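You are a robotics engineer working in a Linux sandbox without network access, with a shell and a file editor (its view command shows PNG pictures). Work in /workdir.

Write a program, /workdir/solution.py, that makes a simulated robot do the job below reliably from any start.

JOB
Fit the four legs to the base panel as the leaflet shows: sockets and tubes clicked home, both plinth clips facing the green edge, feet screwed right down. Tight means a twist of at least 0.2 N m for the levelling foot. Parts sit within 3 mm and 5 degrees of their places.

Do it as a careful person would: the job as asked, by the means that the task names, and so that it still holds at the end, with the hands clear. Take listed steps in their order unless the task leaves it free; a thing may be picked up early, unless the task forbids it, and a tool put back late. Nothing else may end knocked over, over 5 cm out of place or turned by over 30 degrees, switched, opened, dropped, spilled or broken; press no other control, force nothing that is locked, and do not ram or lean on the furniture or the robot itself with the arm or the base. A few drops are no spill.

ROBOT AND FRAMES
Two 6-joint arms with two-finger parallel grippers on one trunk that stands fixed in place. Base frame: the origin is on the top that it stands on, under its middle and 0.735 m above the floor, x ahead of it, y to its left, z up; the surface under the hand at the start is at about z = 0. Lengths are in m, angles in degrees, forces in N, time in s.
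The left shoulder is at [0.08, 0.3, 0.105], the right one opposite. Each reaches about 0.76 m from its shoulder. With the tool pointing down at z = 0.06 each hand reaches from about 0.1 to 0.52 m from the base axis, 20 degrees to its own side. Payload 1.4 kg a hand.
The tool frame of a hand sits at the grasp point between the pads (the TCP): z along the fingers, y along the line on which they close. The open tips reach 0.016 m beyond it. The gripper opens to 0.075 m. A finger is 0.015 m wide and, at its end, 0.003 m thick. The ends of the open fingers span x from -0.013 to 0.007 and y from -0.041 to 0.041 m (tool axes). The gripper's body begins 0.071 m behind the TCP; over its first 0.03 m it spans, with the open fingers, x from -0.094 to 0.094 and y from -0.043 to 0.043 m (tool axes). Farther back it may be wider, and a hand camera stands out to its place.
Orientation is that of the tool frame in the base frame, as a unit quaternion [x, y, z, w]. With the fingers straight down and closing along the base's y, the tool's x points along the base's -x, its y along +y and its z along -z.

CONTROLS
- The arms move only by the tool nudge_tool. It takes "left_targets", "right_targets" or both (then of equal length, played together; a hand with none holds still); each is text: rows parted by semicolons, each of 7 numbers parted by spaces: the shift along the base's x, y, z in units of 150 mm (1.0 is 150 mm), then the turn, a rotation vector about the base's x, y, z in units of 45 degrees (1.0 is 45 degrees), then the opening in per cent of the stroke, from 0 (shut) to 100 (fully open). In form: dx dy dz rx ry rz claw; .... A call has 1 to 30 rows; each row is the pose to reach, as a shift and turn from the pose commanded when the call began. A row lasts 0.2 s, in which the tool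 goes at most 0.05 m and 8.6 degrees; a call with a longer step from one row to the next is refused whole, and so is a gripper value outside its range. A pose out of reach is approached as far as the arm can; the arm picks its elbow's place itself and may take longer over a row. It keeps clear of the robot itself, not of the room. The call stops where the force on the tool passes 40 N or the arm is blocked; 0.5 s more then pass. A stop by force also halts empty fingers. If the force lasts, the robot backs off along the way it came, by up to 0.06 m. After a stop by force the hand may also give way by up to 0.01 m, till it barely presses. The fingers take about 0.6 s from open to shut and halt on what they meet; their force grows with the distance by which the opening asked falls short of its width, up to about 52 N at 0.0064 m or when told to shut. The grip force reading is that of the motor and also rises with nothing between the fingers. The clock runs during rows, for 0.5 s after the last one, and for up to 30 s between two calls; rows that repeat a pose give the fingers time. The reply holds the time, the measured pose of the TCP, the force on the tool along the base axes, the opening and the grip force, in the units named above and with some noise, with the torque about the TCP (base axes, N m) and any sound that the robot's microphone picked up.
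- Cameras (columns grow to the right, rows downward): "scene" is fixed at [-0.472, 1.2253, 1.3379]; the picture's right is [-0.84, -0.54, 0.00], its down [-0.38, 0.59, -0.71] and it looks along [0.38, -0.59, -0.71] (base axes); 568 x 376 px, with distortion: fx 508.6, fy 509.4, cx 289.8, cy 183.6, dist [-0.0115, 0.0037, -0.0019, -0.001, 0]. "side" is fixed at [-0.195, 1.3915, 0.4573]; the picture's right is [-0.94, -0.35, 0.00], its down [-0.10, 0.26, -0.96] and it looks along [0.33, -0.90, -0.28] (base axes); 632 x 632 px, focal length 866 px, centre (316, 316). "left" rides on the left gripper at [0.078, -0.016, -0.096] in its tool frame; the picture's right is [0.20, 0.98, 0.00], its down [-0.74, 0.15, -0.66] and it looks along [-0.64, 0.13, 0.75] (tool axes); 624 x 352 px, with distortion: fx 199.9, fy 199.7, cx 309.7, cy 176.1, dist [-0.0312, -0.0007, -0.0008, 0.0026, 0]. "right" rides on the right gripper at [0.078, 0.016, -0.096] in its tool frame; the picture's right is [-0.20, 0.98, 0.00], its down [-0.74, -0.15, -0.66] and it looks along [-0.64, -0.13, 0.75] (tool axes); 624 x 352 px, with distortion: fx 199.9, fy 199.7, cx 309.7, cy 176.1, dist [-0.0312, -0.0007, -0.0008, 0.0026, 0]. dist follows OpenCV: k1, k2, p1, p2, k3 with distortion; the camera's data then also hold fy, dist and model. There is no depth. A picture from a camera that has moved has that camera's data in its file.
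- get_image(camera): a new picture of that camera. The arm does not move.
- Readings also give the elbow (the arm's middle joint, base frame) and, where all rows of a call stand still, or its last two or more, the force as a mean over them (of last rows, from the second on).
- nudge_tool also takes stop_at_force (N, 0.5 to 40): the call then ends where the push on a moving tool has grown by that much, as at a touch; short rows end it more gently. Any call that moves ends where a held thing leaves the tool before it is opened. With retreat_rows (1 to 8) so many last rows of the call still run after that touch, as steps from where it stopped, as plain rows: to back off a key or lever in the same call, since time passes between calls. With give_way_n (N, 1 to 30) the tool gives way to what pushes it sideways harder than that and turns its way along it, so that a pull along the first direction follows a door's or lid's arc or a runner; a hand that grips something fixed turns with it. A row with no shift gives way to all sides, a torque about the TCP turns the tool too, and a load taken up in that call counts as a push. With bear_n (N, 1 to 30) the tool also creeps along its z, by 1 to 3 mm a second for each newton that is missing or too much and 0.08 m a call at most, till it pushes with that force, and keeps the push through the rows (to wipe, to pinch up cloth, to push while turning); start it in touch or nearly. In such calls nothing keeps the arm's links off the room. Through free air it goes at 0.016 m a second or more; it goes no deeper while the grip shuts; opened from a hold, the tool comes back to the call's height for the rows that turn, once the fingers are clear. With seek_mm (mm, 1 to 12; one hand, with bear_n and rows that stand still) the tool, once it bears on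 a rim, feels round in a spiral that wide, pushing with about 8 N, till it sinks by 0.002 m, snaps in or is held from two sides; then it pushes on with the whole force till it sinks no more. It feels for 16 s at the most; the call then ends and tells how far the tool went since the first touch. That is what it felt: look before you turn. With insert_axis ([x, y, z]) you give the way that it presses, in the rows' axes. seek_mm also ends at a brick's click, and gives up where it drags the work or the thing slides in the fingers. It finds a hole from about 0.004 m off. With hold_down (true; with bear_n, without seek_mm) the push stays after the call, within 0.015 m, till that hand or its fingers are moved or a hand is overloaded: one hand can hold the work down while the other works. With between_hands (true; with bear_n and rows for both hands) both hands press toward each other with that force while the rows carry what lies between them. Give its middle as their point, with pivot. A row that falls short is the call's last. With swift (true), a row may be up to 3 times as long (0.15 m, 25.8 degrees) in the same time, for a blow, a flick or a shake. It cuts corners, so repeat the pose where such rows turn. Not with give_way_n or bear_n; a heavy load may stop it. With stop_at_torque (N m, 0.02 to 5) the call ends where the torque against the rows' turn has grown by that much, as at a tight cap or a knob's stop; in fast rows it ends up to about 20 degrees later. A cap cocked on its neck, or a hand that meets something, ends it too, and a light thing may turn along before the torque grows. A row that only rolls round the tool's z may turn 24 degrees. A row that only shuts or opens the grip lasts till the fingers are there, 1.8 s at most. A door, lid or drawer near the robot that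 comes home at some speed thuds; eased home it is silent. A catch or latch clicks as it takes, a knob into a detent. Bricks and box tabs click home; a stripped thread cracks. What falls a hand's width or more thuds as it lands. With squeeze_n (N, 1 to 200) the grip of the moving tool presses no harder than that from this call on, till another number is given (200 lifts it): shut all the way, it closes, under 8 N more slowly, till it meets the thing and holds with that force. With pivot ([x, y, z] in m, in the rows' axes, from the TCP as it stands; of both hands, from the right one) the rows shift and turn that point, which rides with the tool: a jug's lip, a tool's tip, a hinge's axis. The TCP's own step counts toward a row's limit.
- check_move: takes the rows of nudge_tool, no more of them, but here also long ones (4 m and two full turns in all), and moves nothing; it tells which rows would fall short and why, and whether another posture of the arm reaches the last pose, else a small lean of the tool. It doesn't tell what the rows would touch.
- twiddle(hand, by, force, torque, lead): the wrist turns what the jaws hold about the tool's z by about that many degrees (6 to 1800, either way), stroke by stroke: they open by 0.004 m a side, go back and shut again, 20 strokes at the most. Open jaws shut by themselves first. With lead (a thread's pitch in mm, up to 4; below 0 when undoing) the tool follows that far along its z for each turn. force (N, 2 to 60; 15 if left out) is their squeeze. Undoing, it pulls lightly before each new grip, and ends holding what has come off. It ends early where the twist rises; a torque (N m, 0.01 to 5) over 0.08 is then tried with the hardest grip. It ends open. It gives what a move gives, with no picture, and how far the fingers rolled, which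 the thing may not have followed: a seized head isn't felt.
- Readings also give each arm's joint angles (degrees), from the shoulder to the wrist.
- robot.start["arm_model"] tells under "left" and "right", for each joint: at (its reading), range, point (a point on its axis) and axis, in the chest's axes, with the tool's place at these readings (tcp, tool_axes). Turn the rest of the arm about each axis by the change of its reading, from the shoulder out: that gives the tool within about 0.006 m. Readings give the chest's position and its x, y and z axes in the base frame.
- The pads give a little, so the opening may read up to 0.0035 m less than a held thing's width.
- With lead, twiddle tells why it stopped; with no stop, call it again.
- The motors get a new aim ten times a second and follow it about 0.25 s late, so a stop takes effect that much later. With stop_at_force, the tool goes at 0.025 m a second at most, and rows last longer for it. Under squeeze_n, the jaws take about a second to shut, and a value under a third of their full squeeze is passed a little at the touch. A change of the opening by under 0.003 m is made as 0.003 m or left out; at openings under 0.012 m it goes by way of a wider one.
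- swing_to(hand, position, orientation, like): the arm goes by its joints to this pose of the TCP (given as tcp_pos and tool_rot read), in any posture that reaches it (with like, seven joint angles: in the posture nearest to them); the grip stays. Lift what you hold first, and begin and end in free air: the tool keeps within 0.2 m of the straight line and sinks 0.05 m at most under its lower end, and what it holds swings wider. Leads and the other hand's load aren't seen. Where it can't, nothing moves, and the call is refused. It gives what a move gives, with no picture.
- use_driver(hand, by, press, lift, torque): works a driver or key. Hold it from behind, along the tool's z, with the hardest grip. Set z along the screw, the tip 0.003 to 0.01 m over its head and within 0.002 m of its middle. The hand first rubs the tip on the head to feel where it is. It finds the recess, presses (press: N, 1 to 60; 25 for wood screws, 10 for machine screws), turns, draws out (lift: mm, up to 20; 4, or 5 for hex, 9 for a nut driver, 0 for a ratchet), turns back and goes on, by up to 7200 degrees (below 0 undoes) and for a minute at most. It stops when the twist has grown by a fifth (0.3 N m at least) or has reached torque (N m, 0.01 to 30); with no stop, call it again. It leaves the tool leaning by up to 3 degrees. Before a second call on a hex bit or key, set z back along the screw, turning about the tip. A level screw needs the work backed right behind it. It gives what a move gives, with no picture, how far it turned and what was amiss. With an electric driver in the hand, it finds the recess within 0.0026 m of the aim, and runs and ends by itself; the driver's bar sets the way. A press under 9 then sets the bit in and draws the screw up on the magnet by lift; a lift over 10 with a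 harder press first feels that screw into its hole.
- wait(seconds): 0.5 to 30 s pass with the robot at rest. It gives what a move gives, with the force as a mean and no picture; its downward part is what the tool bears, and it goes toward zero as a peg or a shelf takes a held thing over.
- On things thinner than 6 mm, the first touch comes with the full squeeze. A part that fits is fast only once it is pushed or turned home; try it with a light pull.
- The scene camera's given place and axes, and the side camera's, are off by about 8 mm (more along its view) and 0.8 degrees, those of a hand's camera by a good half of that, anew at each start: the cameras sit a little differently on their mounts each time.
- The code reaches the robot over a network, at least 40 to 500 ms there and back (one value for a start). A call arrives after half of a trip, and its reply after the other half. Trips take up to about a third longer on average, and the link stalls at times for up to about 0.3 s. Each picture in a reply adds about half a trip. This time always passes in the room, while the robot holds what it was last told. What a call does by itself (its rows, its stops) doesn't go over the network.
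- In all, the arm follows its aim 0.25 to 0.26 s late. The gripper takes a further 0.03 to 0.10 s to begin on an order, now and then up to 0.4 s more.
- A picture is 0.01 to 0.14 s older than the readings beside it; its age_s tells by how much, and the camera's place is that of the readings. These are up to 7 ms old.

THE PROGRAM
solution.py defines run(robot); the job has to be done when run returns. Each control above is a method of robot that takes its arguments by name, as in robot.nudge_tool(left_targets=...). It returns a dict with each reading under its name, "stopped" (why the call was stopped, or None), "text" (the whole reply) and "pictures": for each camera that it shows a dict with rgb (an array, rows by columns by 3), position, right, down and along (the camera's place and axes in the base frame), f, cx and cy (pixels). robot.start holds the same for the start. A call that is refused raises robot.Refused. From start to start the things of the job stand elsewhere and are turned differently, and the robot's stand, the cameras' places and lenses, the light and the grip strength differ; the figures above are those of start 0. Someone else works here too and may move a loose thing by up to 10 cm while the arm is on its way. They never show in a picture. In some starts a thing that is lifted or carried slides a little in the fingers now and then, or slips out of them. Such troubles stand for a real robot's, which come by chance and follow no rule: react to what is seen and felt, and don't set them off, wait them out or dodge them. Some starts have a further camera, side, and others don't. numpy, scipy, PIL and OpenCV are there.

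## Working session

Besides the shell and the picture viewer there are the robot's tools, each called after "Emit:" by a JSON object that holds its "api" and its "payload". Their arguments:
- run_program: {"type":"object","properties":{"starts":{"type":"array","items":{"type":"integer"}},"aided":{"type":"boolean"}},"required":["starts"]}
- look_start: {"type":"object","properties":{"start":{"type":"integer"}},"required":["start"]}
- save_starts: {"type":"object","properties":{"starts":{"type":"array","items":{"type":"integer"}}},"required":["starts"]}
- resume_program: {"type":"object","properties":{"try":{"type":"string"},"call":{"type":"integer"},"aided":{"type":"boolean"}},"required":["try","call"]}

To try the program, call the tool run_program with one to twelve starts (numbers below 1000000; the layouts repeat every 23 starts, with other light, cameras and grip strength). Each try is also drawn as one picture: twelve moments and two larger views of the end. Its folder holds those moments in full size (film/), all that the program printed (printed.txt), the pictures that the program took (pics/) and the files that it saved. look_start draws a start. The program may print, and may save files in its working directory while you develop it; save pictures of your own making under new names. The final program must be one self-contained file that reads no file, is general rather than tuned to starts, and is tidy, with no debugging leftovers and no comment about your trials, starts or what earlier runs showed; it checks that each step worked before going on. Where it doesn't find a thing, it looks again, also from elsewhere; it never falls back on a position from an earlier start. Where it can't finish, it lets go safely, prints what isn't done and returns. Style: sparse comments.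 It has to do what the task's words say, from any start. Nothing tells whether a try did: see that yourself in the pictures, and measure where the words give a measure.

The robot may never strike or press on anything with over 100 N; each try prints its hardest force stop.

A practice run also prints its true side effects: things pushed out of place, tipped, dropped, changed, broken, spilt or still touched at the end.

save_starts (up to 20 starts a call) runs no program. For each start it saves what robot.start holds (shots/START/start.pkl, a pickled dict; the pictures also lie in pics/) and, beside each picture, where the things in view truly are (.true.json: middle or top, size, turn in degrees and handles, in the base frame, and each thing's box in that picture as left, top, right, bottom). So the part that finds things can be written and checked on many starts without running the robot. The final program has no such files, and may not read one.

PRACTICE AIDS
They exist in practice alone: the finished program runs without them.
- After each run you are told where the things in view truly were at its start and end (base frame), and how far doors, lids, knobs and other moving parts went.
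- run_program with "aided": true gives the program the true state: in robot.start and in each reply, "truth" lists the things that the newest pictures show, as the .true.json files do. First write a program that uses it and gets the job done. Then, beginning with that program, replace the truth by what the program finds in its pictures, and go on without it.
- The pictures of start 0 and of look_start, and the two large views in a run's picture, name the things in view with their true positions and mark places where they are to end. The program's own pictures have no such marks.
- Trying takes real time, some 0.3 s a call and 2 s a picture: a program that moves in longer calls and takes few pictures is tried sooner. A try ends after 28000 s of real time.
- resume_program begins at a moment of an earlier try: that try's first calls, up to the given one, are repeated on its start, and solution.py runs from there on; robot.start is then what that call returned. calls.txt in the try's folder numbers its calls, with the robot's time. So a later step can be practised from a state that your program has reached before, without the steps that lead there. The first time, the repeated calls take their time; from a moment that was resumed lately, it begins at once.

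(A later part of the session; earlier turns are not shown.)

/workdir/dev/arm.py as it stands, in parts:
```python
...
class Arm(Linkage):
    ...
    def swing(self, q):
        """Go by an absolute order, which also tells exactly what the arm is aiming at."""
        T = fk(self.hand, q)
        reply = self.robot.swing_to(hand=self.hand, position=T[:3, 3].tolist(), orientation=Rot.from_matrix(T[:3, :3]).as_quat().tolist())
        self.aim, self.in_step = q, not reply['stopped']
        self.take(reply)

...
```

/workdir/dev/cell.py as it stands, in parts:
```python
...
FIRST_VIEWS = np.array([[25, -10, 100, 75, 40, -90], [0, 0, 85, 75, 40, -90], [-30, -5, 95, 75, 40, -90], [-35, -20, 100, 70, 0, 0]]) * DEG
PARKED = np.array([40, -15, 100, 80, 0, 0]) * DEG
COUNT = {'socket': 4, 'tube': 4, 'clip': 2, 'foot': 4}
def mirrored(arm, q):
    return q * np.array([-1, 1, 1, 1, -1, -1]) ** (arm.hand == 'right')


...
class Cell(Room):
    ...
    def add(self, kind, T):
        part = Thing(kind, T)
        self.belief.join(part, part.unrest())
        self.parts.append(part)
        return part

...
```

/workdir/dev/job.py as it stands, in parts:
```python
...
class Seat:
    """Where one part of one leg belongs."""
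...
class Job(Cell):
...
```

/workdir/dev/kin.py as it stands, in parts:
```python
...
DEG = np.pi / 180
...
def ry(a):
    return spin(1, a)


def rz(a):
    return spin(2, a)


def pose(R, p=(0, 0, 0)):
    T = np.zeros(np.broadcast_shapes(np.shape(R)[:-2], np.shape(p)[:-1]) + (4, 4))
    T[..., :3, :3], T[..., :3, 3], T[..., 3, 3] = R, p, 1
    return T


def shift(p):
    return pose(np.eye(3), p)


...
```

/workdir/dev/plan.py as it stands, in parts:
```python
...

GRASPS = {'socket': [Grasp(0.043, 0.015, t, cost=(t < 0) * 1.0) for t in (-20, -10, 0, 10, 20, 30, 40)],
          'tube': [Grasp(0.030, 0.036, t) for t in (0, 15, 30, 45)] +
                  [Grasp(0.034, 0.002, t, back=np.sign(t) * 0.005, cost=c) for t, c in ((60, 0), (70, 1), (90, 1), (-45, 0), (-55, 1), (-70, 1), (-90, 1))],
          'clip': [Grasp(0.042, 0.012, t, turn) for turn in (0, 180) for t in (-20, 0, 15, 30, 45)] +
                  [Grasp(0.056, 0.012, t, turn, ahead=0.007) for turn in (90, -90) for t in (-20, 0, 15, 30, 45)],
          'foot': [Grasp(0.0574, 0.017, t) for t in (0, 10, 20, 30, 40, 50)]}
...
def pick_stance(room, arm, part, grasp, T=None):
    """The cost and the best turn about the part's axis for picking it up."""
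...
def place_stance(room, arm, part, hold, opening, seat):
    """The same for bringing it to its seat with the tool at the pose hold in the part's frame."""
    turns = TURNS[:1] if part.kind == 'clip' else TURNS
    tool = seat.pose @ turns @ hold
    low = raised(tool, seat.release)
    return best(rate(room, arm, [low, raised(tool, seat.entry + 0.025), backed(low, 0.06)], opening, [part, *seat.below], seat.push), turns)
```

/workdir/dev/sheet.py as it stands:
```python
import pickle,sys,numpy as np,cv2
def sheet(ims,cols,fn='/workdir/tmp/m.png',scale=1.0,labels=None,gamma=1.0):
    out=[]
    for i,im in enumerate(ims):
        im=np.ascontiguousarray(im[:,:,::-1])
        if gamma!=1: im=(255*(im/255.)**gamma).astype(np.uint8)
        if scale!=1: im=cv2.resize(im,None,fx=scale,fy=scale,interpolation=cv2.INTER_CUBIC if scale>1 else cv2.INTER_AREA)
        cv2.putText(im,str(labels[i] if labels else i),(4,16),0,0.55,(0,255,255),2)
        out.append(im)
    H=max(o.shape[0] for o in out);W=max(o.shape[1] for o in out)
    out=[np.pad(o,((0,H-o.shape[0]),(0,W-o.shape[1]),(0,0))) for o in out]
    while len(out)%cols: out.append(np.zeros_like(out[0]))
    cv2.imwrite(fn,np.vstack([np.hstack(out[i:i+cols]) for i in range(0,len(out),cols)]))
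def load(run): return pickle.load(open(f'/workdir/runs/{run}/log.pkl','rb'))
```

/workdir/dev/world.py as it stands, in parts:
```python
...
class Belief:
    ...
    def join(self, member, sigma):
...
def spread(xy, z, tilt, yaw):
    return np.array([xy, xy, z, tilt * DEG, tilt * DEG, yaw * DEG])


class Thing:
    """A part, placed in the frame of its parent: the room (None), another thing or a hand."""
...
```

Emit:
{"api": "run_program", "payload": {"starts": [0,3], "aided": true}}

```text
start 0: the program ran to its end; ended at 81 s after 55 calls; force stops 0; side effects: none; picture: runs/011_start0/film.png
truly, at the start (base frame, m): plinth clip middle [0.351, 0.487, 0.009], turned -33.0 degrees; plinth clip middle [0.627, -0.196, 0.009], turned 88.0 degrees; leg socket middle [0.166, 0.35, 0.022], turned 145.0 degrees; leg tube middle [0.216, 0.5, 0.054], turned -90.0 degrees; levelling foot middle [0.465, 0.459, 0.021], turned -166.0 degrees; leg socket middle [0.297, -0.042, 0.028], turned -81.0 degrees; leg tube middle [0.158, -0.148, 0.017], turned -139.0 degrees; levelling foot middle [0.428, -0.16, 0.021], turned 67.0 degrees; leg socket middle [0.312, 0.351, 0.028], turned -87.0 degrees; leg tube middle [0.281, 0.477, 0.017], turned -89.0 degrees; levelling foot middle [0.307, 0.617, 0.021], turned 45.0 degrees; leg socket middle [0.388, -0.028, 0.028], turned -81.0 degrees; leg tube middle [0.342, -0.229, 0.017], turned 179.0 degrees; levelling foot middle [0.15, -0.044, 0.021], turned 121.0 degrees; face plate middle [0.44, -0.375, 0.022], turned -90.0 degrees; plate rest middle [0.36, -0.375, 0.009], turned -90.0 degrees
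truly, at the end (base frame, m): plinth clip middle [0.351, 0.487, 0.009], turned -33.0 degrees; plinth clip middle [0.627, -0.196, 0.009], turned 88.0 degrees; leg socket middle [0.166, 0.35, 0.022], turned 145.0 degrees; leg tube middle [0.216, 0.5, 0.054], turned -90.0 degrees; levelling foot middle [0.465, 0.459, 0.021], turned -166.0 degrees; leg socket middle [0.297, -0.042, 0.028], turned -81.0 degrees; leg tube middle [0.158, -0.148, 0.017], turned -139.0 degrees; levelling foot middle [0.428, -0.16, 0.021], turned 67.0 degrees; leg socket middle [0.312, 0.351, 0.028], turned -87.0 degrees; leg tube middle [0.281, 0.477, 0.017], turned -89.0 degrees; levelling foot middle [0.307, 0.617, 0.021], turned 45.0 degrees; leg socket middle [0.388, -0.028, 0.028], turned -81.0 degrees; leg tube middle [0.342, -0.229, 0.017], turned 179.0 degrees; levelling foot middle [0.15, -0.044, 0.021], turned 121.0 degrees; grid yoke middle [0.235, -0.375, 0.022], turned -90.0 degrees; grid yoke middle [0.313, -0.375, 0.022], turned -90.0 degrees
Not done: no grasp

start 3: the program ran to its end; ended at 199 s after 115 calls; force stops 0; side effects: none; picture: runs/011_start3/film.png
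truly, at the start (base frame, m): plinth clip middle [0.389, 0.453, 0.009], turned -23.0 degrees; plinth clip middle [0.529, -0.314, 0.009], turned 160.0 degrees; leg socket middle [0.141, 0.195, 0.022], turned 0.0 degrees; leg tube middle [0.218, 0.447, 0.017], turned -133.0 degrees; levelling foot middle [0.556, 0.361, 0.021], turned -87.0 degrees; leg socket middle [0.128, -0.126, 0.022], turned -27.0 degrees; leg tube middle [0.23, -0.34, 0.017], turned -93.0 degrees; levelling foot middle [0.459, -0.194, 0.021], turned 78.0 degrees; leg socket middle [0.412, 0.276, 0.028], turned -94.0 degrees; leg tube middle [0.352, 0.367, 0.017], turned 3.0 degrees; levelling foot middle [0.665, 0.381, 0.021], turned 33.0 degrees; leg socket middle [0.334, -0.21, 0.022], turned -101.0 degrees; leg tube middle [0.418, -0.301, 0.017], turned -92.0 degrees; levelling foot middle [0.542, -0.217, 0.021], turned 96.0 degrees; square cream tile middle [0.249, 0.654, 0.009], turned 0.0 degrees; long green tile middle [0.14, 0.654, 0.009], turned 0.0 degrees
truly, at the end (base frame, m): plinth clip middle [0.389, 0.453, 0.009], turned -23.0 degrees; plinth clip middle [0.529, -0.314, 0.009], turned 160.0 degrees; leg socket middle [0.405, 0.135, 0.04], turned 2.0 degrees; leg tube middle [0.218, 0.447, 0.017], turned -133.0 degrees; levelling foot middle [0.556, 0.361, 0.021], turned -87.0 degrees; leg socket middle [0.128, -0.126, 0.022], turned -27.0 degrees; leg tube middle [0.23, -0.34, 0.017], turned -93.0 degrees; levelling foot middle [0.459, -0.194, 0.021], turned 78.0 degrees; leg socket middle [0.412, 0.276, 0.028], turned -94.0 degrees; leg tube middle [0.352, 0.367, 0.017], turned 3.0 degrees; levelling foot middle [0.665, 0.381, 0.021], turned 33.0 degrees; leg socket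 middle [0.309, -0.274, 0.022], turned -147.0 degrees; leg tube middle [0.418, -0.301, 0.017], turned -92.0 degrees; levelling foot middle [0.542, -0.217, 0.021], turned 96.0 degrees; base panel middle [0.365, 0.065, 0.009], turned -90.0 degrees; socket block middle [0.366, 0.279, 0.009], turned -94.0 degrees
Not done: the left arm found no clear way
```

```bash
cd /workdir/runs; grep -v -e ' fits ' 011_start0/notes.txt | cut -c1-330 | tail -24; echo; grep -A200 choose 011_start3/notes.txt | cut -c1-260
```

```text
35 #29 travel left [35.9 41.1 50.6 59.9 32.7 -100.3] 2
45 #34 travel left [40.0 -15.0 100.0 80.0 0.0 0.0] 1
50 #36 travel right [-25.0 -10.0 100.0 75.0 -40.0 90.0] 1
57 #40 travel right [-0.0 0.0 85.0 75.0 -40.0 90.0] 1
59 #43 travel right [30.0 -5.0 95.0 75.0 -40.0 90.0] 1
62 #46 travel right [35.0 -20.0 100.0 70.0 -0.0 -0.0] 1
68 #50 travel right [20.4 23.9 63.0 82.9 22.3 -101.6] 1
75 #54 travel right [-40.0 -15.0 100.0 80.0 -0.0 -0.0] 1
80 #55 found clip 1.139 [0.351 0.494 0.009] [0.0 0.0 1.0]
80 #55 found foot 0.973 [0.424 -0.16 0.021] [0.0 0.0 1.0]
80 #55 found socket 0.9722 [0.383 -0.028 0.028] [0.0 0.0 1.0]
80 #55 found socket 0.9683 [0.292 -0.042 0.028] [0.0 0.0 1.0]
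80 #55 found socket 0.9677 [0.308 0.352 0.028] [0.0 0.0 1.0]
80 #55 found foot 0.9627 [0.303 0.619 0.021] [0.0 0.0 1.0]
80 #55 found foot 0.9515 [0.46 0.46 0.021] [0.0 0.0 1.0]
80 #55 found foot 0.9453 [0.145 -0.045 0.021] [0.0 0.0 1.0]
80 #55 found tube 0.9439 [0.211 0.501 0.054] [0.0 0.0 1.0]
80 #55 found tube 0.936 [0.154 -0.148 0.017] [-0.755 -0.656 0.0]
80 #55 found tube 0.9298 [0.337 -0.23 0.017] [-1.0 0.021 0.0]
80 #55 found tube 0.8772 [0.276 0.478 0.017] [0.007 -1.0 0.0]
80 #55 found socket 0.8766 [0.163 0.352 0.022] [-0.454 -0.084 0.887]
80 #55 found clip 0.7011 [0.616 -0.198 0.009] [0.0 0.0 1.0]
80 #55 choose [[5.1 3.6 4.8 -] [5.1 3.6 4.7 -] [4.2 3.5 4.7 -] [5.1 3.6 4.7 -]] picks [- - - - - - - - - - - - - -] places [6.9 5.1 5.3 2.4 2.8 3.1 3.6 - - - - - 4.0 4.2]
80 #55 end 

91 #53 choose [[3.6 3.1 4.1 3.7] [3.4 5.3 2.5 5.9] [3.5 3.0 2.5 3.6] [3.4 3.1 2.4 3.7]] picks [- - - - - - - - - - - 1.2 0.0 0.0] places [8.3 7.6 - - 3.1 3.4 4.1 7.1 - - - 2.7 3.0 3.4]
91 #53 pick right socket [0.335 -0.209 0.022] tilt 30
98 #54 travel right [15.4 14.1 96.3 69.4 -0.2 14.8] 1
102 #57 fits v027 p62/1.00/1.3 t54/0.81/1.0 t59/0.93/1.4 f60/1.00/1.0 f44/1.00/1.2 s106/0.95/0.4
105 #58   align [-1.4 -1.1 1.8 0.1 -0.1 0.1] [-0.3 1.0 0.4 -0.4 0.7 0.1]
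106 #59   align [-0.291 -0.323 -0.248 -0.073 -0.01 0.112] [-0.145 0.933 0.382 -0.664 0.891 0.075]
108 #61 fits v028 p52/0.98/1.1 t35/0.91/1.3 t46/0.74/1.8 f44/1.00/1.5 s132/0.95/0.8
108 #61   align [-0.255 -0.301 -0.499 -0.055 -0.004 0.126] [-0.133 0.923 0.383 -0.654 0.884 0.076]
112 #63 gripped 0.041 [0.1 0.3 1.1 0.4 -0.0 -0.5]
114 #64 said ['stopped in row 4 (right hand): the held thing left the tool; the commanded pose is now the measured one']
114 #64 stopped right stopped in row 4 (right hand): the held thing left the tool; the commanded pose is now the measured one []
115 #66 fits v029 p63/1.00/0.5 t48/0.79/0.4 t73/0.95/1.5 s95/0.00/0.2!
115 #66 in hand [-0.1 -0.0 -1.1 0.1 0.0 0.2]
115 #66 bring 2 3.667
116 #67 travel right [38.5 40.8 60.0 64.3 23.2 55.1] 2
122 #71 fits v030 p46/1.00/1.9 f58/1.00/1.7 f57/0.96/1.4 t62/0.81/1.9 s98/0.11/1.0!
126 #75 fits v031 p32/1.00/1.3! f60/0.98/1.5 f58/0.98/1.0 t63/0.73/1.8 s99/0.16/0.8!
126 #75   align [3.4 2.7 -0.8 0.6 -0.7 -0.0] [0.035 -0.663 0.866 -0.88 1.0 0.561]
128 #76   align [1.2 1.9 0.0 -0.0 -0.5 0.2] [0.0 1.6 0.1 -0.2 1.2 0.9]
130 #77   align [-1.1 0.2 1.1 -0.3 -0.1 0.3] [-0.055 0.163 0.067 -0.137 0.836 0.728]
131 #78   align [-0.7 1.0 0.9 -0.2 -0.2 0.3] [-0.0 -1.6 0.0 -0.2 -0.7 -0.5]
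132 #79   align [-0.414 0.129 -0.291 -0.385 -0.143 0.357] [-0.1 -1.5 -0.0 -0.1 -0.4 0.5]
133 #81 fits v032 p34/1.00/0.7! f57/1.00/1.3 f56/1.00/0.3 t61/0.72/1.2 s100/0.12/0.7!
133 #81   align [-0.618 -0.93 -0.35 -0.456 -0.116 0.355] [-0.1 -1.4 -0.0 -0.1 -0.4 0.4]
133 #81 hover [-1.6 -1.2 19.0 0.8 1.2]
137 #82 sunk [-0.2 0.1 10.5 -0.1 0.5] [-0.85 -0.69 0.29]
139 #83 push 0 [-1.2 1.3 -2.0 -0.1 -0.3] [1.6 2.0 0.8] 0 []
141 #84 push 4 [3.5 3.1 -7.2 -1.0 -0.8] [0.35 0.47 0.22] 0 []
143 #85 push 8 [7.8 4.8 -13.1 -2.2 -1.0] [0.4 -0.4 2.0] 0 []
145 #86 push 12 [7.5 4.2 -15.6 -2.3 -0.9] [0.3 0.5 6.6] 0 []
147 #87 push 17 [9.1 3.8 -16.4 -2.5 -1.0] [0.5 0.2 11.4] 0 []
149 #88 push 22 [9.6 4.8 -17.0 -2.7 -1.2] [0.7 0.2 17.4] 0 []
151 #89 push 28 [11.2 6.9 -19.1 -3.4 -1.7] [-1.6 -0.6 22.6] 0 []
154 #90 push 35 [13.6 8.1 -25.0 -4.0 -2.2] [0.9 1.2 28.3] 0 []
160 #91 eased [6.6 3.1 -14.2 -2.1 -0.9] [-0.14 0.51 -0.58]
161 #93 fits v033 p33/1.00/0.6! f68/0.87/0.8 f61/0.89/0.4 t60/0.57/1.3! s100/0.05/0.5!
161 #93 seen [6.3 2.6 -13.9 -2.0 -0.8] [0.7 0.28 -0.51]
168 #98 fits v034 p47/1.00/1.0 f58/1.00/1.2 f27/1.00/0.3 t62/0.82/0.6 s104/0.00/0.8!
168 #98 left [-5.5 -2.4 -13.9] [2.0 0.8]
168 #98 truth [0.45 -0.02 0.014] ([0.31, -0.273, 0.022], -147.0, 28)
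168 #98 choose [[3.5 2.5 6.0] [- 4.0 3.6] [3.5 2.6 3.8]] picks [1.5 1.1 0.1 0.1 1.2 3.1 11.0 - - - - - - 0.7] places [6.8 8.1 - 2.3 3.0 3.2 3.7 - - - - - - 5.3]
168 #98 travel right [-40.0 -15.0 100.0 80.0 -0.0 -0.0] 1
174 #99 pick left socket [0.14 0.196 0.022] tilt 10
176 #100 travel left [-51.2 -33.6 134.3 70.1 -6.7 -43.6] 1
181 #104 fits v035 p129/0.98/1.7 t70/0.06/0.5! t16/1.00/2.2 c75/0.76/1.0 s95/0.96/0.4
184 #105   align [-2.4 -0.4 2.9 0.2 -0.5 -0.1] [0.4 -0.9 1.2 -1.7 -0.6 0.3]
185 #106   align [-1.4 -0.4 -1.9 0.7 -0.7 -0.2] [0.2 -0.9 0.3 -1.4 -0.7 0.2]
186 #107   align [-0.481 -0.079 -0.517 0.5 -0.515 -0.121] [0.4 -1.4 0.4 -0.3 -0.3 0.2]
188 #109 fits v036 p85/0.93/3.2 t73/0.55/3.7! c56/0.71/0.5 s115/0.28/4.0!
188 #109   align [-0.569 0.058 -0.675 0.36 -0.43 -0.182] [0.4 -1.4 0.4 -0.3 -0.3 0.2]
192 #111 gripped 0.0418 [0.8 -0.1 0.9 -1.4 1.6 0.5]
195 #114 fits v037 p107/0.99/0.8 t72/0.24/0.9! t20/1.00/0.9 c90/0.61/1.3 s73/0.95/1.3
195 #114 in hand [-0.7 0.2 -1.6 0.4 -2.1 1.1]
195 #114 bring 3 3.515
195 #114 travel left [-21.3 35.7 66.7 67.7 -1.1 -4.0] 1
199 #115 said ['stopped in row 10 (left hand): the held thing left the tool; the commanded pose is now the measured one']
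199 #115 stopped left stopped in row 10 (left hand): the held thing left the tool; the commanded pose is now the measured one []
199 #115 end 
```

```bash
cd /workdir; cat > dev/v.py <<'E'
import sys,cv2,numpy as np
from sheet import sheet
# v.py run:n[,n..] ... [c=cols] [s=scale] [crop]
cols,scale,crop,g=2,0.75,False,0.75
ims,labs=[],[]
for a in sys.argv[1:]:
    if a.startswith('c='): cols=int(a[2:])
    elif a.startswith('s='): scale=float(a[2:])
    elif a=='crop': crop=True
    else:
        r,ns=a.split(':');a,b=r.split('_');r='%03d_start%s'%(int(a),b)
        for n in ns.split(','):
            im=cv2.imread('/workdir/runs/%s/v%03d.jpg'%(r,int(n)))[:,:,::-1];ims.append(im);labs.append('%s:%s'%(b,n))
if crop: ims=[im[40:460,240:700] for im in ims]
sheet(ims,cols,scale=scale,labels=labs,gamma=g)
E
python3 dev/v.py 11_3:27,28,36,37; cat runs/011_start3/calls.txt | sed -n '60,66p'; ls runs/011_start3/film
```

```text
60 107.6 s wait
61 108.0 s get_image
62 110.2 s nudge_tool
63 111.6 s wait
64 113.5 s nudge_tool
65 114.9 s wait
66 115.2 s get_image
00_0s.png
01_19s.png
02_32s.png
03_48s.png
04_65s.png
05_79s.png
06_98s.png
07_112s.png
08_133s.png
09_160s.png
10_178s.png
11_199s.png
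```

View /workdir/tmp/m.png

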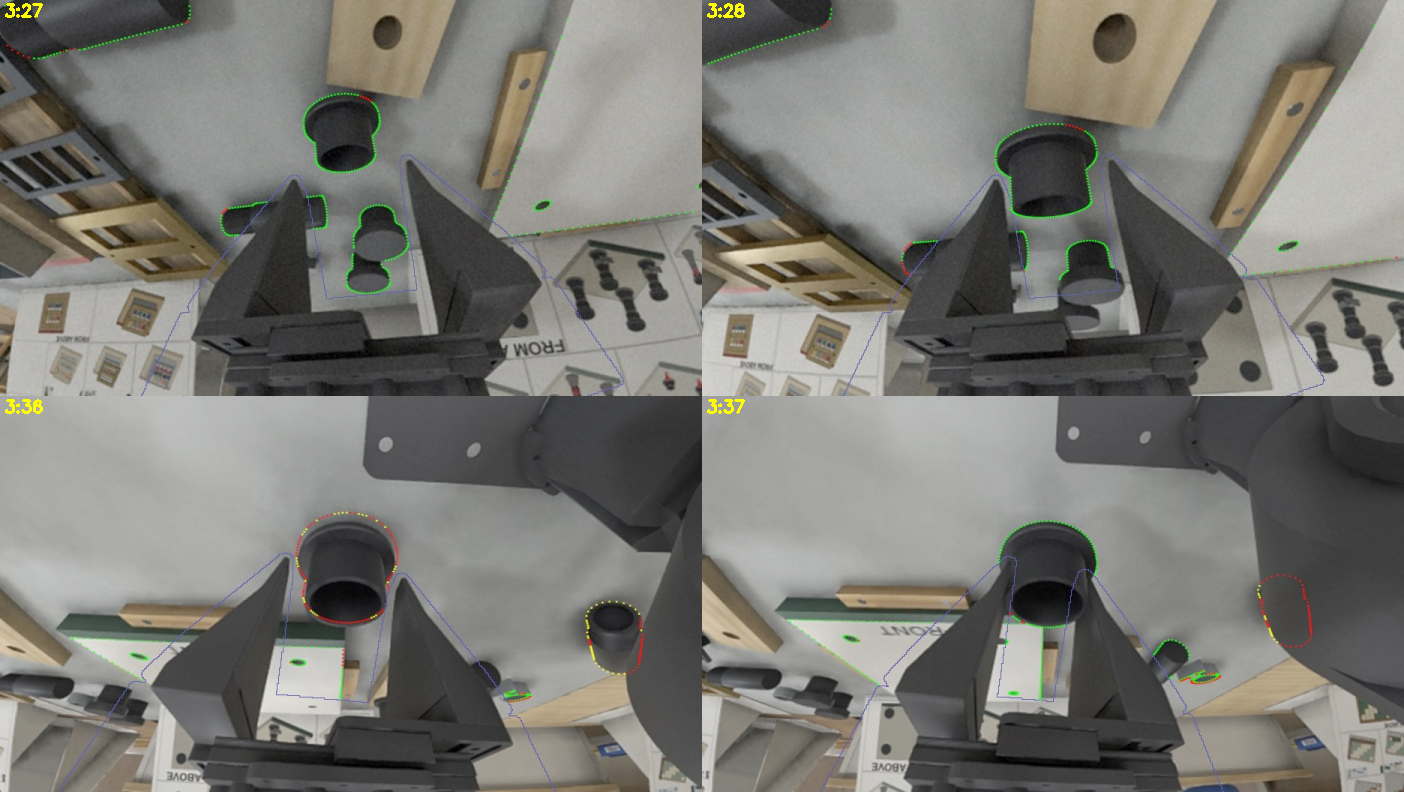

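```bash
cd /workdir/dev; cat > off.py <<'E'
import sys,json,glob,time,pickle
for f in 'kin vis shapes world find arm room cell plan job'.split(): exec(compile(open('/workdir/dev/%s.py'%f).read(),'/workdir/dev/%s.py'%f,'exec'))
np.set_printoptions(linewidth=220,suppress=True,precision=2)
def note(*a): pass
KIND={'leg socket':'socket','leg tube':'tube','levelling foot':'foot','plinth clip':'clip'}
PANEL={**{s:(.365,.065) for s in (3,7,9,13,17,18,22)},14:(.365,-.035),2:(.315,.115)}
def things(s):
    T=[]
    for f in sorted(glob.glob(f'/workdir/shots/{s}/pics/*.true.json')):
        for t in json.load(open(f))['things']:
            if t['name'] in KIND and not any(u['name']==t['name'] and u['centre']==t['centre'] for u in T): T.append(t)
    return T
class R: start=pickle.load(open('/workdir/shots/0/start.pkl','rb'))
def scene(s,seed=0):
    job=Job(R);rng=np.random.default_rng(seed);job.floor=0
    job.panel=Thing('panel',shift([*PANEL.get(s,(.365,.165)),.018]));job.belief.join(job.panel,spread(.001,.001,.1,.1))
    for t in things(s):
        k=KIND[t['name']];c=np.array(t['centre']);yaw=t['yaw']*DEG
        if k=='socket': yaw=rng.uniform(0,6.3)
        Rm=rz(yaw)@ry(t['tilt']*DEG)
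        if k=='clip': c=c-0.007*Rm[:,0]
        job.add(k,pose(Rm,c))
    for a in job.arms: a.q=mirrored(a,PARKED)
    return job
E
python3 - <<'E'
def sub(fn,a,b,cnt=1):
    s=open(fn).read(); assert a in s,(fn,a); open(fn,'w').write(s.replace(a,b,cnt))
sub('plan.py',"for t in (-20, -10, 0, 10, 20, 30, 40)]","for t in (-45, -30, -15, 0, 10, 20, 30, 45)]")
E
cat > t13.py <<'E'
from off import *
kind=sys.argv[1]
for s in range(23):
    job=scene(s,int(sys.argv[2]) if len(sys.argv)>2 else 0);out=''
    order=list(COUNT)
    job.parts=[p for p in job.parts if order.index(p.kind)>=order.index(kind)]
    ways=[(a,g) for a in job.arms for g in GRASPS[kind]]
    holes=[0,1] if kind=='clip' else [2,3,0,1]
    loose=[p for p in job.parts if p.kind==kind];below={h:[] for h in range(4)}
    for k in order[:order.index(kind)]:
        for h in ([0,1] if k=='clip' else range(4)):
            p=job.add(k,Seat(job.panel,k,h,[]).pose);below[h].append(p)
    t0=time.time()
    picks=np.array([[pick_stance(job,a,p,g)[0]+g.cost for a,g in ways] for p in loose])
    places=np.array([[place_stance(job,a,loose[0],g.T,g.opening,Seat(job.panel,kind,h,below[h]))[0] for a,g in ways] for h in holes])
    C=np.minimum(places[:,None]+picks,1000)
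    for i,j in zip(*linear_sum_assignment(C.min(2))):
        a,g=ways[C[i,j].argmin()]
        out+=' | h%d (%.2f,%.2f) '%(holes[i],*loose[j].T[:2,3])+('%s%d %.0f'%(a.hand[0],g.tilt,C[i,j].min()) if C[i,j].min()<1000 else 'XX pick%.0f place%.0f'%(picks[j].min(),places[i].min()))
    print(s,out,'%.1fs'%(time.time()-t0))
E
export OMP_NUM_THREADS=1 OPENBLAS_NUM_THREADS=1; python3 t13.py socket; python3 t13.py tube
```

```text
0  | h2 (0.30,-0.04) l10 3 | h3 (0.17,0.35) l-45 15 | h0 (0.39,-0.03) r10 2 | h1 (0.31,0.35) l10 2 1.3s
1  | h2 (0.09,0.06) l45 4 | h3 (0.39,0.39) l10 2 | h0 (0.28,-0.13) r10 2 | h1 (0.15,0.34) l-15 8 1.3s
2  | h2 (0.23,-0.07) l10 2 | h3 (0.10,0.66) l10 3 | h0 (0.38,-0.08) r45 6 | h1 (0.34,0.35) l30 3 1.2s
3  | h2 (0.33,-0.21) r30 3 | h3 (0.14,0.20) l10 2 | h0 (0.13,-0.13) l10 3 | h1 (0.41,0.28) l10 2 1.2s
4  | h2 (0.10,0.01) l45 5 | h3 (0.38,0.37) l10 2 | h0 (0.35,-0.11) r30 3 | h1 (0.23,0.35) l0 3 1.2s
5  | h2 (0.44,0.37) l10 3 | h3 (0.17,0.43) l10 2 | h0 (0.28,-0.05) r10 2 | h1 (0.19,-0.04) l10 2 1.4s
6  | h2 (0.35,0.38) l10 3 | h3 (0.15,-0.06) l10 3 | h0 (0.15,0.33) l0 7 | h1 (0.32,-0.04) l10 2 1.2s
7  | h2 (0.18,-0.14) r20 3 | h3 (0.33,0.26) l10 2 | h0 (0.33,-0.14) r10 2 | h1 (0.24,0.25) l10 3 1.3s
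8  | h2 (0.12,0.39) XX pickinf place3 | h3 (0.29,-0.05) l10 2 | h0 (0.20,-0.06) r10 2 | h1 (0.26,0.36) l10 2 1.4s
9  | h2 (0.16,0.07) l30 4 | h3 (0.32,-0.23) l10 3 | h0 (0.41,-0.17) r10 2 | h1 (0.37,0.27) l10 2 1.4s
10  | h2 (0.14,0.39) XX pickinf place3 | h3 (0.28,0.37) l10 2 | h0 (0.42,-0.06) r10 2 | h1 (0.11,0.03) l0 4 1.3s
11  | h2 (0.32,0.45) l30 3 | h3 (0.16,-0.01) l10 2 | h0 (0.38,-0.03) r10 2 | h1 (0.18,0.35) l-30 11 1.2s
12  | h2 (0.42,0.37) l10 3 | h3 (0.17,-0.06) l10 2 | h0 (0.40,-0.04) r10 2 | h1 (0.31,0.48) l10 3 1.3s
13  | h2 (0.35,-0.13) r20 3 | h3 (0.46,0.32) l10 2 | h0 (0.13,-0.14) r10 2 | h1 (0.15,0.23) l0 3 1.3s
14  | h2 (0.46,-0.29) r10 2 | h3 (0.31,0.18) l20 3 | h0 (0.12,-0.12) r10 2 | h1 (0.22,0.16) l10 2 1.4s
15  | h2 (0.24,-0.06) l10 3 | h3 (0.28,0.36) l10 2 | h0 (0.42,-0.07) r10 2 | h1 (0.18,0.35) l10 2 1.3s
16  | h2 (0.42,-0.03) l20 3 | h3 (0.21,0.39) l10 2 | h0 (0.11,-0.01) l0 5 | h1 (0.30,0.40) l10 2 1.3s
17  | h2 (0.35,-0.14) r20 3 | h3 (0.36,0.29) l10 2 | h0 (0.12,-0.15) r10 2 | h1 (0.17,0.30) l0 3 1.3s
18  | h3 (0.21,-0.13) l10 2 | h0 (0.29,0.25) r10 3 | h1 (0.45,0.29) l10 2 1.2s
19  | h2 (0.29,-0.02) l10 3 | h3 (0.18,0.36) l10 2 | h0 (0.38,-0.05) r10 2 | h1 (0.40,0.37) l10 2 1.3s
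20  | h2 (0.44,0.39) l10 3 | h3 (0.12,0.06) l10 2 | h0 (0.39,-0.03) r10 2 | h1 (0.13,0.40) l0 3 1.3s
21  | h2 (0.32,-0.03) l10 3 | h3 (0.26,0.37) l10 3 | h0 (0.17,-0.07) l10 3 | h1 (0.41,0.38) l10 2 1.3s
22  | h2 (0.44,-0.13) r45 6 | h3 (0.27,0.26) l10 3 | h0 (0.11,0.01) r0 4 | h1 (0.14,0.33) XX pickinf place2 1.2s
0  | h2 (0.16,-0.15) r-55 8 | h3 (0.28,0.48) l60 3 | h0 (0.34,-0.23) r-45 2 | h1 (0.22,0.50) l15 0 0.8s
1  | h2 (0.17,-0.19) r60 3 | h3 (0.30,0.50) l-45 2 | h0 (0.40,-0.14) r-45 2 | h1 (0.15,0.47) l-45 2 0.7s
2  | h2 (0.08,-0.11) r70 3 | h3 (0.33,0.53) l70 7 | h0 (0.25,0.51) l-45 2 | h1 (0.17,-0.24) l-45 3 0.7s
3  | h2 (0.42,-0.30) r60 2 | h3 (0.35,0.37) XX pick1 place0 | h0 (0.23,-0.34) r60 2 | h1 (0.22,0.45) l-70 5 0.7s
4  | h2 (0.19,-0.17) r60 2 | h3 (0.37,0.44) l-45 2 | h0 (0.24,0.54) l-45 2 | h1 (0.35,-0.22) l-45 2 0.7s
5  | h2 (0.41,-0.19) r-55 4 | h3 (0.36,0.59) l70 3 | h0 (0.24,-0.13) r70 4 | h1 (0.30,0.47) l70 3 0.7s
6  | h2 (0.36,-0.17) l-45 2 | h3 (0.17,0.53) l70 6 | h0 (0.25,-0.20) r70 7 | h1 (0.29,0.56) l-55 4 0.7s
7  | h2 (0.28,-0.34) r-55 4 | h3 (0.33,0.46) l-45 2 | h0 (0.26,-0.24) r70 4 | h1 (0.21,0.38) l15 0 0.8s
8  | h2 (0.23,-0.18) l30 0 | h3 (0.18,0.57) l70 8 | h0 (0.38,-0.19) r-45 2 | h1 (0.36,0.46) l60 3 0.8s
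9  | h2 (0.43,0.39) XX pick1 place0 | h3 (0.25,0.38) l70 4 | h0 (0.14,-0.17) r60 2 | h1 (0.41,-0.29) XX pick1 place0 0.7s
10  | h2 (0.32,-0.17) r-45 2 | h3 (0.40,0.52) l-55 3 | h0 (0.19,-0.13) r-45 2 | h1 (0.17,0.54) l70 4 0.7s
11  | h2 (0.37,0.56) XX pick2 place0 | h3 (0.25,0.54) XX pick1 place0 | h0 (0.29,-0.16) r-45 2 | h1 (0.14,-0.11) l-45 2 0.6s
12  | h2 (0.09,-0.11) XX pick2 place0 | h3 (0.19,0.45) l70 4 | h0 (0.39,-0.17) l-45 2 | h1 (0.30,0.59) l-45 2 0.7s
13  | h2 (0.22,-0.33) XX pick2 place0 | h3 (0.27,0.36) l70 8 | h0 (0.29,-0.25) r-45 2 | h1 (0.34,0.48) l70 4 0.6s
14  | h2 (0.20,-0.41) r-45 2 | h3 (0.39,0.41) l-45 2 | h0 (0.32,-0.41) r-45 2 | h1 (0.41,0.28) l-45 2 0.7s
15  | h2 (0.43,0.55) XX pick4 place0 | h3 (0.27,-0.19) XX pickinf place0 | h0 (0.07,-0.12) r-45 2 | h1 (0.17,0.48) l60 2 0.6s
16  | h2 (0.09,-0.12) r60 4 | h3 (0.41,0.57) l-55 7 | h0 (0.25,0.51) l-45 2 | h1 (0.24,-0.19) l-45 2 0.7s
17  | h2 (0.18,-0.24) r70 3 | h3 (0.36,0.45) l-45 2 | h0 (0.38,-0.29) r-45 2 | h1 (0.15,0.45) l-55 3 0.7s
18  | h2 (0.26,-0.31) XX pick1 place0 | h3 (0.20,0.41) l-45 2 | h0 (0.45,-0.34) r-55 3 | h1 (0.33,0.45) l-70 5 0.7s
19  | h2 (0.44,0.47) XX pickinf place0 | h3 (0.29,-0.18) l30 0 | h0 (0.18,-0.14) r-45 2 | h1 (0.23,0.45) l15 0 0.8s
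20  | h2 (0.38,-0.18) r70 4 | h3 (0.18,0.52) l-55 4 | h0 (0.28,0.54) l70 8 | h1 (0.26,-0.15) l-45 2 0.6s
21  | h2 (0.30,-0.20) r70 3 | h3 (0.33,0.51) XX pick1 place0 | h0 (0.15,-0.15) r70 4 | h1 (0.11,0.50) l60 2 0.6s
22  | h2 (0.29,-0.29) r-45 2 | h3 (0.27,0.40) l70 4 | h0 (0.19,-0.24) r-55 7 | h1 (0.39,0.37) l-70 5 0.7s
```

```bash
cd /workdir/dev; python3 - <<'E'
def sub(fn,a,b,cnt=1):
    s=open(fn).read(); assert a in s,(fn,a); open(fn,'w').write(s.replace(a,b,cnt))
sub('cell.py','PARKED = np.array([40, -15, 100, 80, 0, 0])','PARKED = np.array([95, -15, 100, 80, 0, 0])')
sub('plan.py',"(-45, -30, -15, 0, 10, 20, 30, 45)]","(-60, -45, -30, -15, 0, 10, 20, 30, 45, 60)]")
E
cat > t14.py <<'E'
from off import *
for s,xy in ((22,(.14,.33)),(8,(.12,.39)),(10,(.14,.39)),(0,(.17,.35))):
    job=scene(s);p=min(job.parts,key=lambda p:np.linalg.norm(p.T[:2,3]-xy));out=''
    for az in range(0,360,30):
        p.T=pose(rz(az*DEG)@ry(27.5*DEG),p.T[:3,3])
        c,h,t=min((pick_stance(job,a,p,g)[0],a.hand[0],g.tilt) for a in job.arms for g in GRASPS['socket'])
        out+=' %d:%s%d/%.0f'%(az,h,t,c)
    print(s,p.T[:2,3],out)
for s,xy in ((15,(.27,-.19)),(19,(.44,.47))):
    job=scene(s);print([(p.kind,p.T[:2,3].tolist(),p.T[:2,2].round(1).tolist()) for p in job.parts if np.linalg.norm(p.T[:2,3]-xy)<.13])
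E
export OMP_NUM_THREADS=1 OPENBLAS_NUM_THREADS=1; python3 t14.py; python3 t13.py clip;  python3 t13.py foot
```

```text
22 [0.14 0.33]  0:l20/5 30:l20/3 60:l20/2 90:l10/7 120:l-30/10 150:l-60/inf 180:l-60/inf 210:l-60/inf 240:l-45/12 270:l-15/6 300:l0/8 330:l10/7
8 [0.12 0.39]  0:l20/1 30:l30/2 60:l10/4 90:l30/6 120:l-30/6 150:l-30/3 180:l-45/9 210:l-60/inf 240:l-60/inf 270:l-45/8 300:l-15/5 330:l10/5
10 [0.14 0.39]  0:l30/0 30:l30/2 60:l45/4 90:l30/5 120:l-30/4 150:l-30/2 180:l-45/7 210:l-60/inf 240:l-60/inf 270:l-30/5 300:l-15/4 330:l20/2
0 [0.17 0.35]  0:l30/2 30:l30/3 60:l30/0 90:l20/0 120:l-30/2 150:l-45/4 180:l-60/inf 210:l-60/inf 240:l-45/2 270:l-45/1 300:l0/2 330:l30/1
[('foot', [0.314, -0.247], [0.0, 0.0]), ('tube', [0.271, -0.189], [0.9, -0.4])]
[('clip', [0.4584995132678058, 0.5413623111018329], [0.0, 0.0]), ('socket', [0.4, 0.37], [0.0, 0.0]), ('tube', [0.439, 0.471], [1.0, -0.1])]
0  | h0 (0.63,-0.20) r45 1 | h1 (0.35,0.49) XX pick0 place0 0.1s
1  | h0 (0.58,-0.16) r45 1 | h1 (0.40,0.50) l15 1 0.1s
2  | h0 (0.42,0.32) l15 1 | h1 (0.46,-0.15) l45 4 0.1s
3  | h0 (0.54,-0.32) r30 1 | h1 (0.38,0.46) l45 1 0.1s
4  | h0 (0.45,-0.17) r30 5 | h1 (0.60,0.43) XX pickinf place0 0.1s
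5  | h0 (0.44,0.47) XX pick0 place0 | h1 (0.56,-0.13) XX pick1 place0 0.1s
6  | h0 (0.48,0.58) l45 1 | h1 (0.54,-0.15) XX pick0 place0 0.1s
7  | h0 (0.53,-0.32) r45 1 | h1 (0.45,0.45) l45 1 0.1s
8  | h0 (0.58,-0.15) r30 1 | h1 (0.51,0.52) l15 1 0.1s
9  | h0 (0.58,-0.32) r45 1 | h1 (0.36,0.48) l-20 5 0.1s
10  | h0 (0.53,-0.15) XX pick1 place0 | h1 (0.42,0.40) l15 1 0.1s
11  | h0 (0.51,0.46) l45 1 | h1 (0.51,-0.13) XX pick0 place0 0.1s
12  | h0 (0.57,-0.12) XX pick0 place0 | h1 (0.54,0.44) l30 2 0.1s
13  | h0 (0.56,0.44) l30 1 | h1 (0.52,-0.24) r30 2 0.1s
14  | h0 (0.61,-0.29) XX pickinf place0 | h1 (0.63,0.28) l45 1 0.1s
15  | h0 (0.58,-0.16) XX pick0 place0 | h1 (0.36,0.37) l15 3 0.1s
16  | h0 (0.52,-0.15) r45 2 | h1 (0.46,0.43) l15 1 0.1s
17  | h0 (0.58,-0.22) r30 1 | h1 (0.50,0.44) l15 2 0.1s
18  | h0 (0.61,-0.31) r45 1 | h1 (0.45,0.38) l15 1 0.1s
19  | h0 (0.55,-0.25) r30 1 | h1 (0.46,0.54) l15 1 0.1s
20  | h0 (0.52,0.53) l30 1 | h1 (0.51,-0.24) XX pick0 place0 0.1s
21  | h0 (0.65,-0.19) XX pick1 place0 | h1 (0.38,0.62) l15 1 0.1s
22  | h0 (0.52,0.41) l30 1 | h1 (0.55,-0.25) XX pick0 place0 0.1s
0  | h2 (0.47,0.46) l30 0 | h3 (0.31,0.62) l30 0 | h0 (0.43,-0.16) r30 0 | h1 (0.15,-0.04) l30 0 0.7s
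1  | h2 (0.41,-0.25) r40 1 | h3 (0.62,0.44) XX pickinf place0 | h0 (0.57,-0.24) r30 0 | h1 (0.48,0.35) l30 2 0.5s
2  | h2 (0.49,-0.28) r30 0 | h3 (0.54,0.55) l30 0 | h0 (0.33,-0.22) r30 0 | h1 (0.42,0.54) l30 0 0.5s
3  | h2 (0.54,-0.22) r30 0 | h3 (0.67,0.38) l50 1 | h0 (0.46,-0.19) r30 0 | h1 (0.56,0.36) l30 0 0.4s
4  | h2 (0.39,0.54) l30 0 | h3 (0.45,-0.06) l30 0 | h0 (0.57,-0.12) r30 0 | h1 (0.58,0.57) l40 0 0.5s
5  | h2 (0.23,0.57) l30 0 | h3 (0.51,0.61) l30 0 | h0 (0.43,-0.08) r30 0 | h1 (0.12,-0.15) l30 0 0.6s
6  | h2 (0.45,0.41) l30 0 | h3 (0.46,-0.07) l30 0 | h0 (0.45,-0.24) r30 0 | h1 (0.59,0.52) l40 0 0.5s
7  | h2 (0.42,-0.21) r30 0 | h3 (0.13,0.39) XX pick7 place0 | h0 (0.51,-0.15) r30 0 | h1 (0.41,0.25) l30 1 0.6s
8  | h2 (0.41,0.60) l30 0 | h3 (0.46,0.40) l30 0 | h0 (0.48,-0.25) r30 0 | h1 (0.43,-0.05) l30 0 0.6s
9  | h2 (0.16,-0.06) r40 0 | h3 (0.47,0.26) l30 0 | h0 (0.22,-0.34) r30 0 | h1 (0.62,0.40) l30 0 0.6s
10  | h2 (0.62,-0.20) r40 1 | h3 (0.59,0.51) l30 0 | h0 (0.42,-0.23) r30 0 | h1 (0.28,0.55) l30 0 0.4s
11  | h2 (0.17,0.47) l30 0 | h3 (0.59,0.57) l40 0 | h0 (0.61,-0.15) r30 0 | h1 (0.43,-0.17) l40 0 0.4s
12  | h2 (0.24,-0.16) l30 0 | h3 (0.47,0.57) l30 0 | h0 (0.49,-0.23) r30 0 | h1 (0.65,0.55) l50 1 0.5s
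13  | h2 (0.36,-0.35) r30 0 | h3 (0.15,0.37) XX pick0 place0 | h0 (0.47,-0.15) r30 0 | h1 (0.46,0.48) l30 0 0.5s
14  | h2 (0.66,-0.38) r40 0 | h3 (0.21,0.30) l30 0 | h0 (0.51,-0.39) r30 0 | h1 (0.44,0.16) l30 0 0.5s
15  | h2 (0.52,0.47) l30 0 | h3 (0.64,0.57) l50 1 | h0 (0.43,-0.21) r30 0 | h1 (0.31,-0.25) l40 0 0.5s
16  | h2 (0.63,-0.15) r40 1 | h3 (0.12,0.47) l30 0 | h0 (0.41,-0.18) r30 0 | h1 (0.60,0.54) l40 0 0.4s
17  | h2 (0.63,0.39) l40 0 | h3 (0.17,-0.03) l30 1 | h0 (0.56,-0.32) r30 0 | h1 (0.47,0.30) l30 0 0.6s
18  | h2 (0.38,-0.25) r30 0 | h3 (0.66,0.34) XX pickinf place0 | h0 (0.49,-0.25) r30 0 | h1 (0.58,0.45) l30 0 0.5s
19  | h2 (0.60,0.48) l30 0 | h3 (0.30,0.59) l30 0 | h0 (0.42,-0.24) r30 0 | h1 (0.51,-0.11) l40 0 0.5s
20  | h2 (0.61,-0.11) r50 1 | h3 (0.41,0.61) l30 0 | h0 (0.29,-0.25) r30 0 | h1 (0.39,0.48) l30 0 0.5s
21  | h2 (0.56,-0.13) r40 1 | h3 (0.45,-0.12) l30 0 | h0 (0.16,0.38) l20 6 | h1 (0.47,0.48) l30 0 0.5s
22  | h2 (0.41,-0.24) r30 0 | h3 (0.47,0.31) l30 0 | h0 (0.46,-0.35) r30 0 | h1 (0.18,0.46) l30 0 0.6s
```

```bash
cd /workdir/dev; cat > t15.py <<'E'
import json,glob,numpy as np,cv2
from sheet import sheet
from off import *
c=[]
for f in glob.glob('/workdir/shots/*/pics/000_s*.json'):
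    if 'true' in f: continue
    d=json.load(open(f));s=int(f.split('/')[3]);py=PANEL.get(s%23,(.365,.165))
    c.append((d['position'][0],f,d,py))
c.sort(key=lambda t:-t[0]);ims=[];L=[]
for x,f,d,py in c[:9]:
    im=cv2.imread(f.replace('.json','.png'))[:,:,::-1];p=np.array([py[0]+.22,py[1],.1])-d['position'];z=p@d['along']
    u,v=int(d['cx']+d['f']*(p@d['right'])/z),int(d['cy']+d['f']*(p@d['down'])/z);r=int(d['f']*.33/z)
    im=np.pad(im,((r,r),(r,r),(0,0)))[v:v+2*r,u:u+2*r];ims.append(cv2.resize(im,(400,400),interpolation=cv2.INTER_CUBIC));L.append(f.split('/')[3]+str(np.round(d['position'],1)))
sheet(ims,3,labels=L)
E
python3 t15.py
```

```text
(no output)
```

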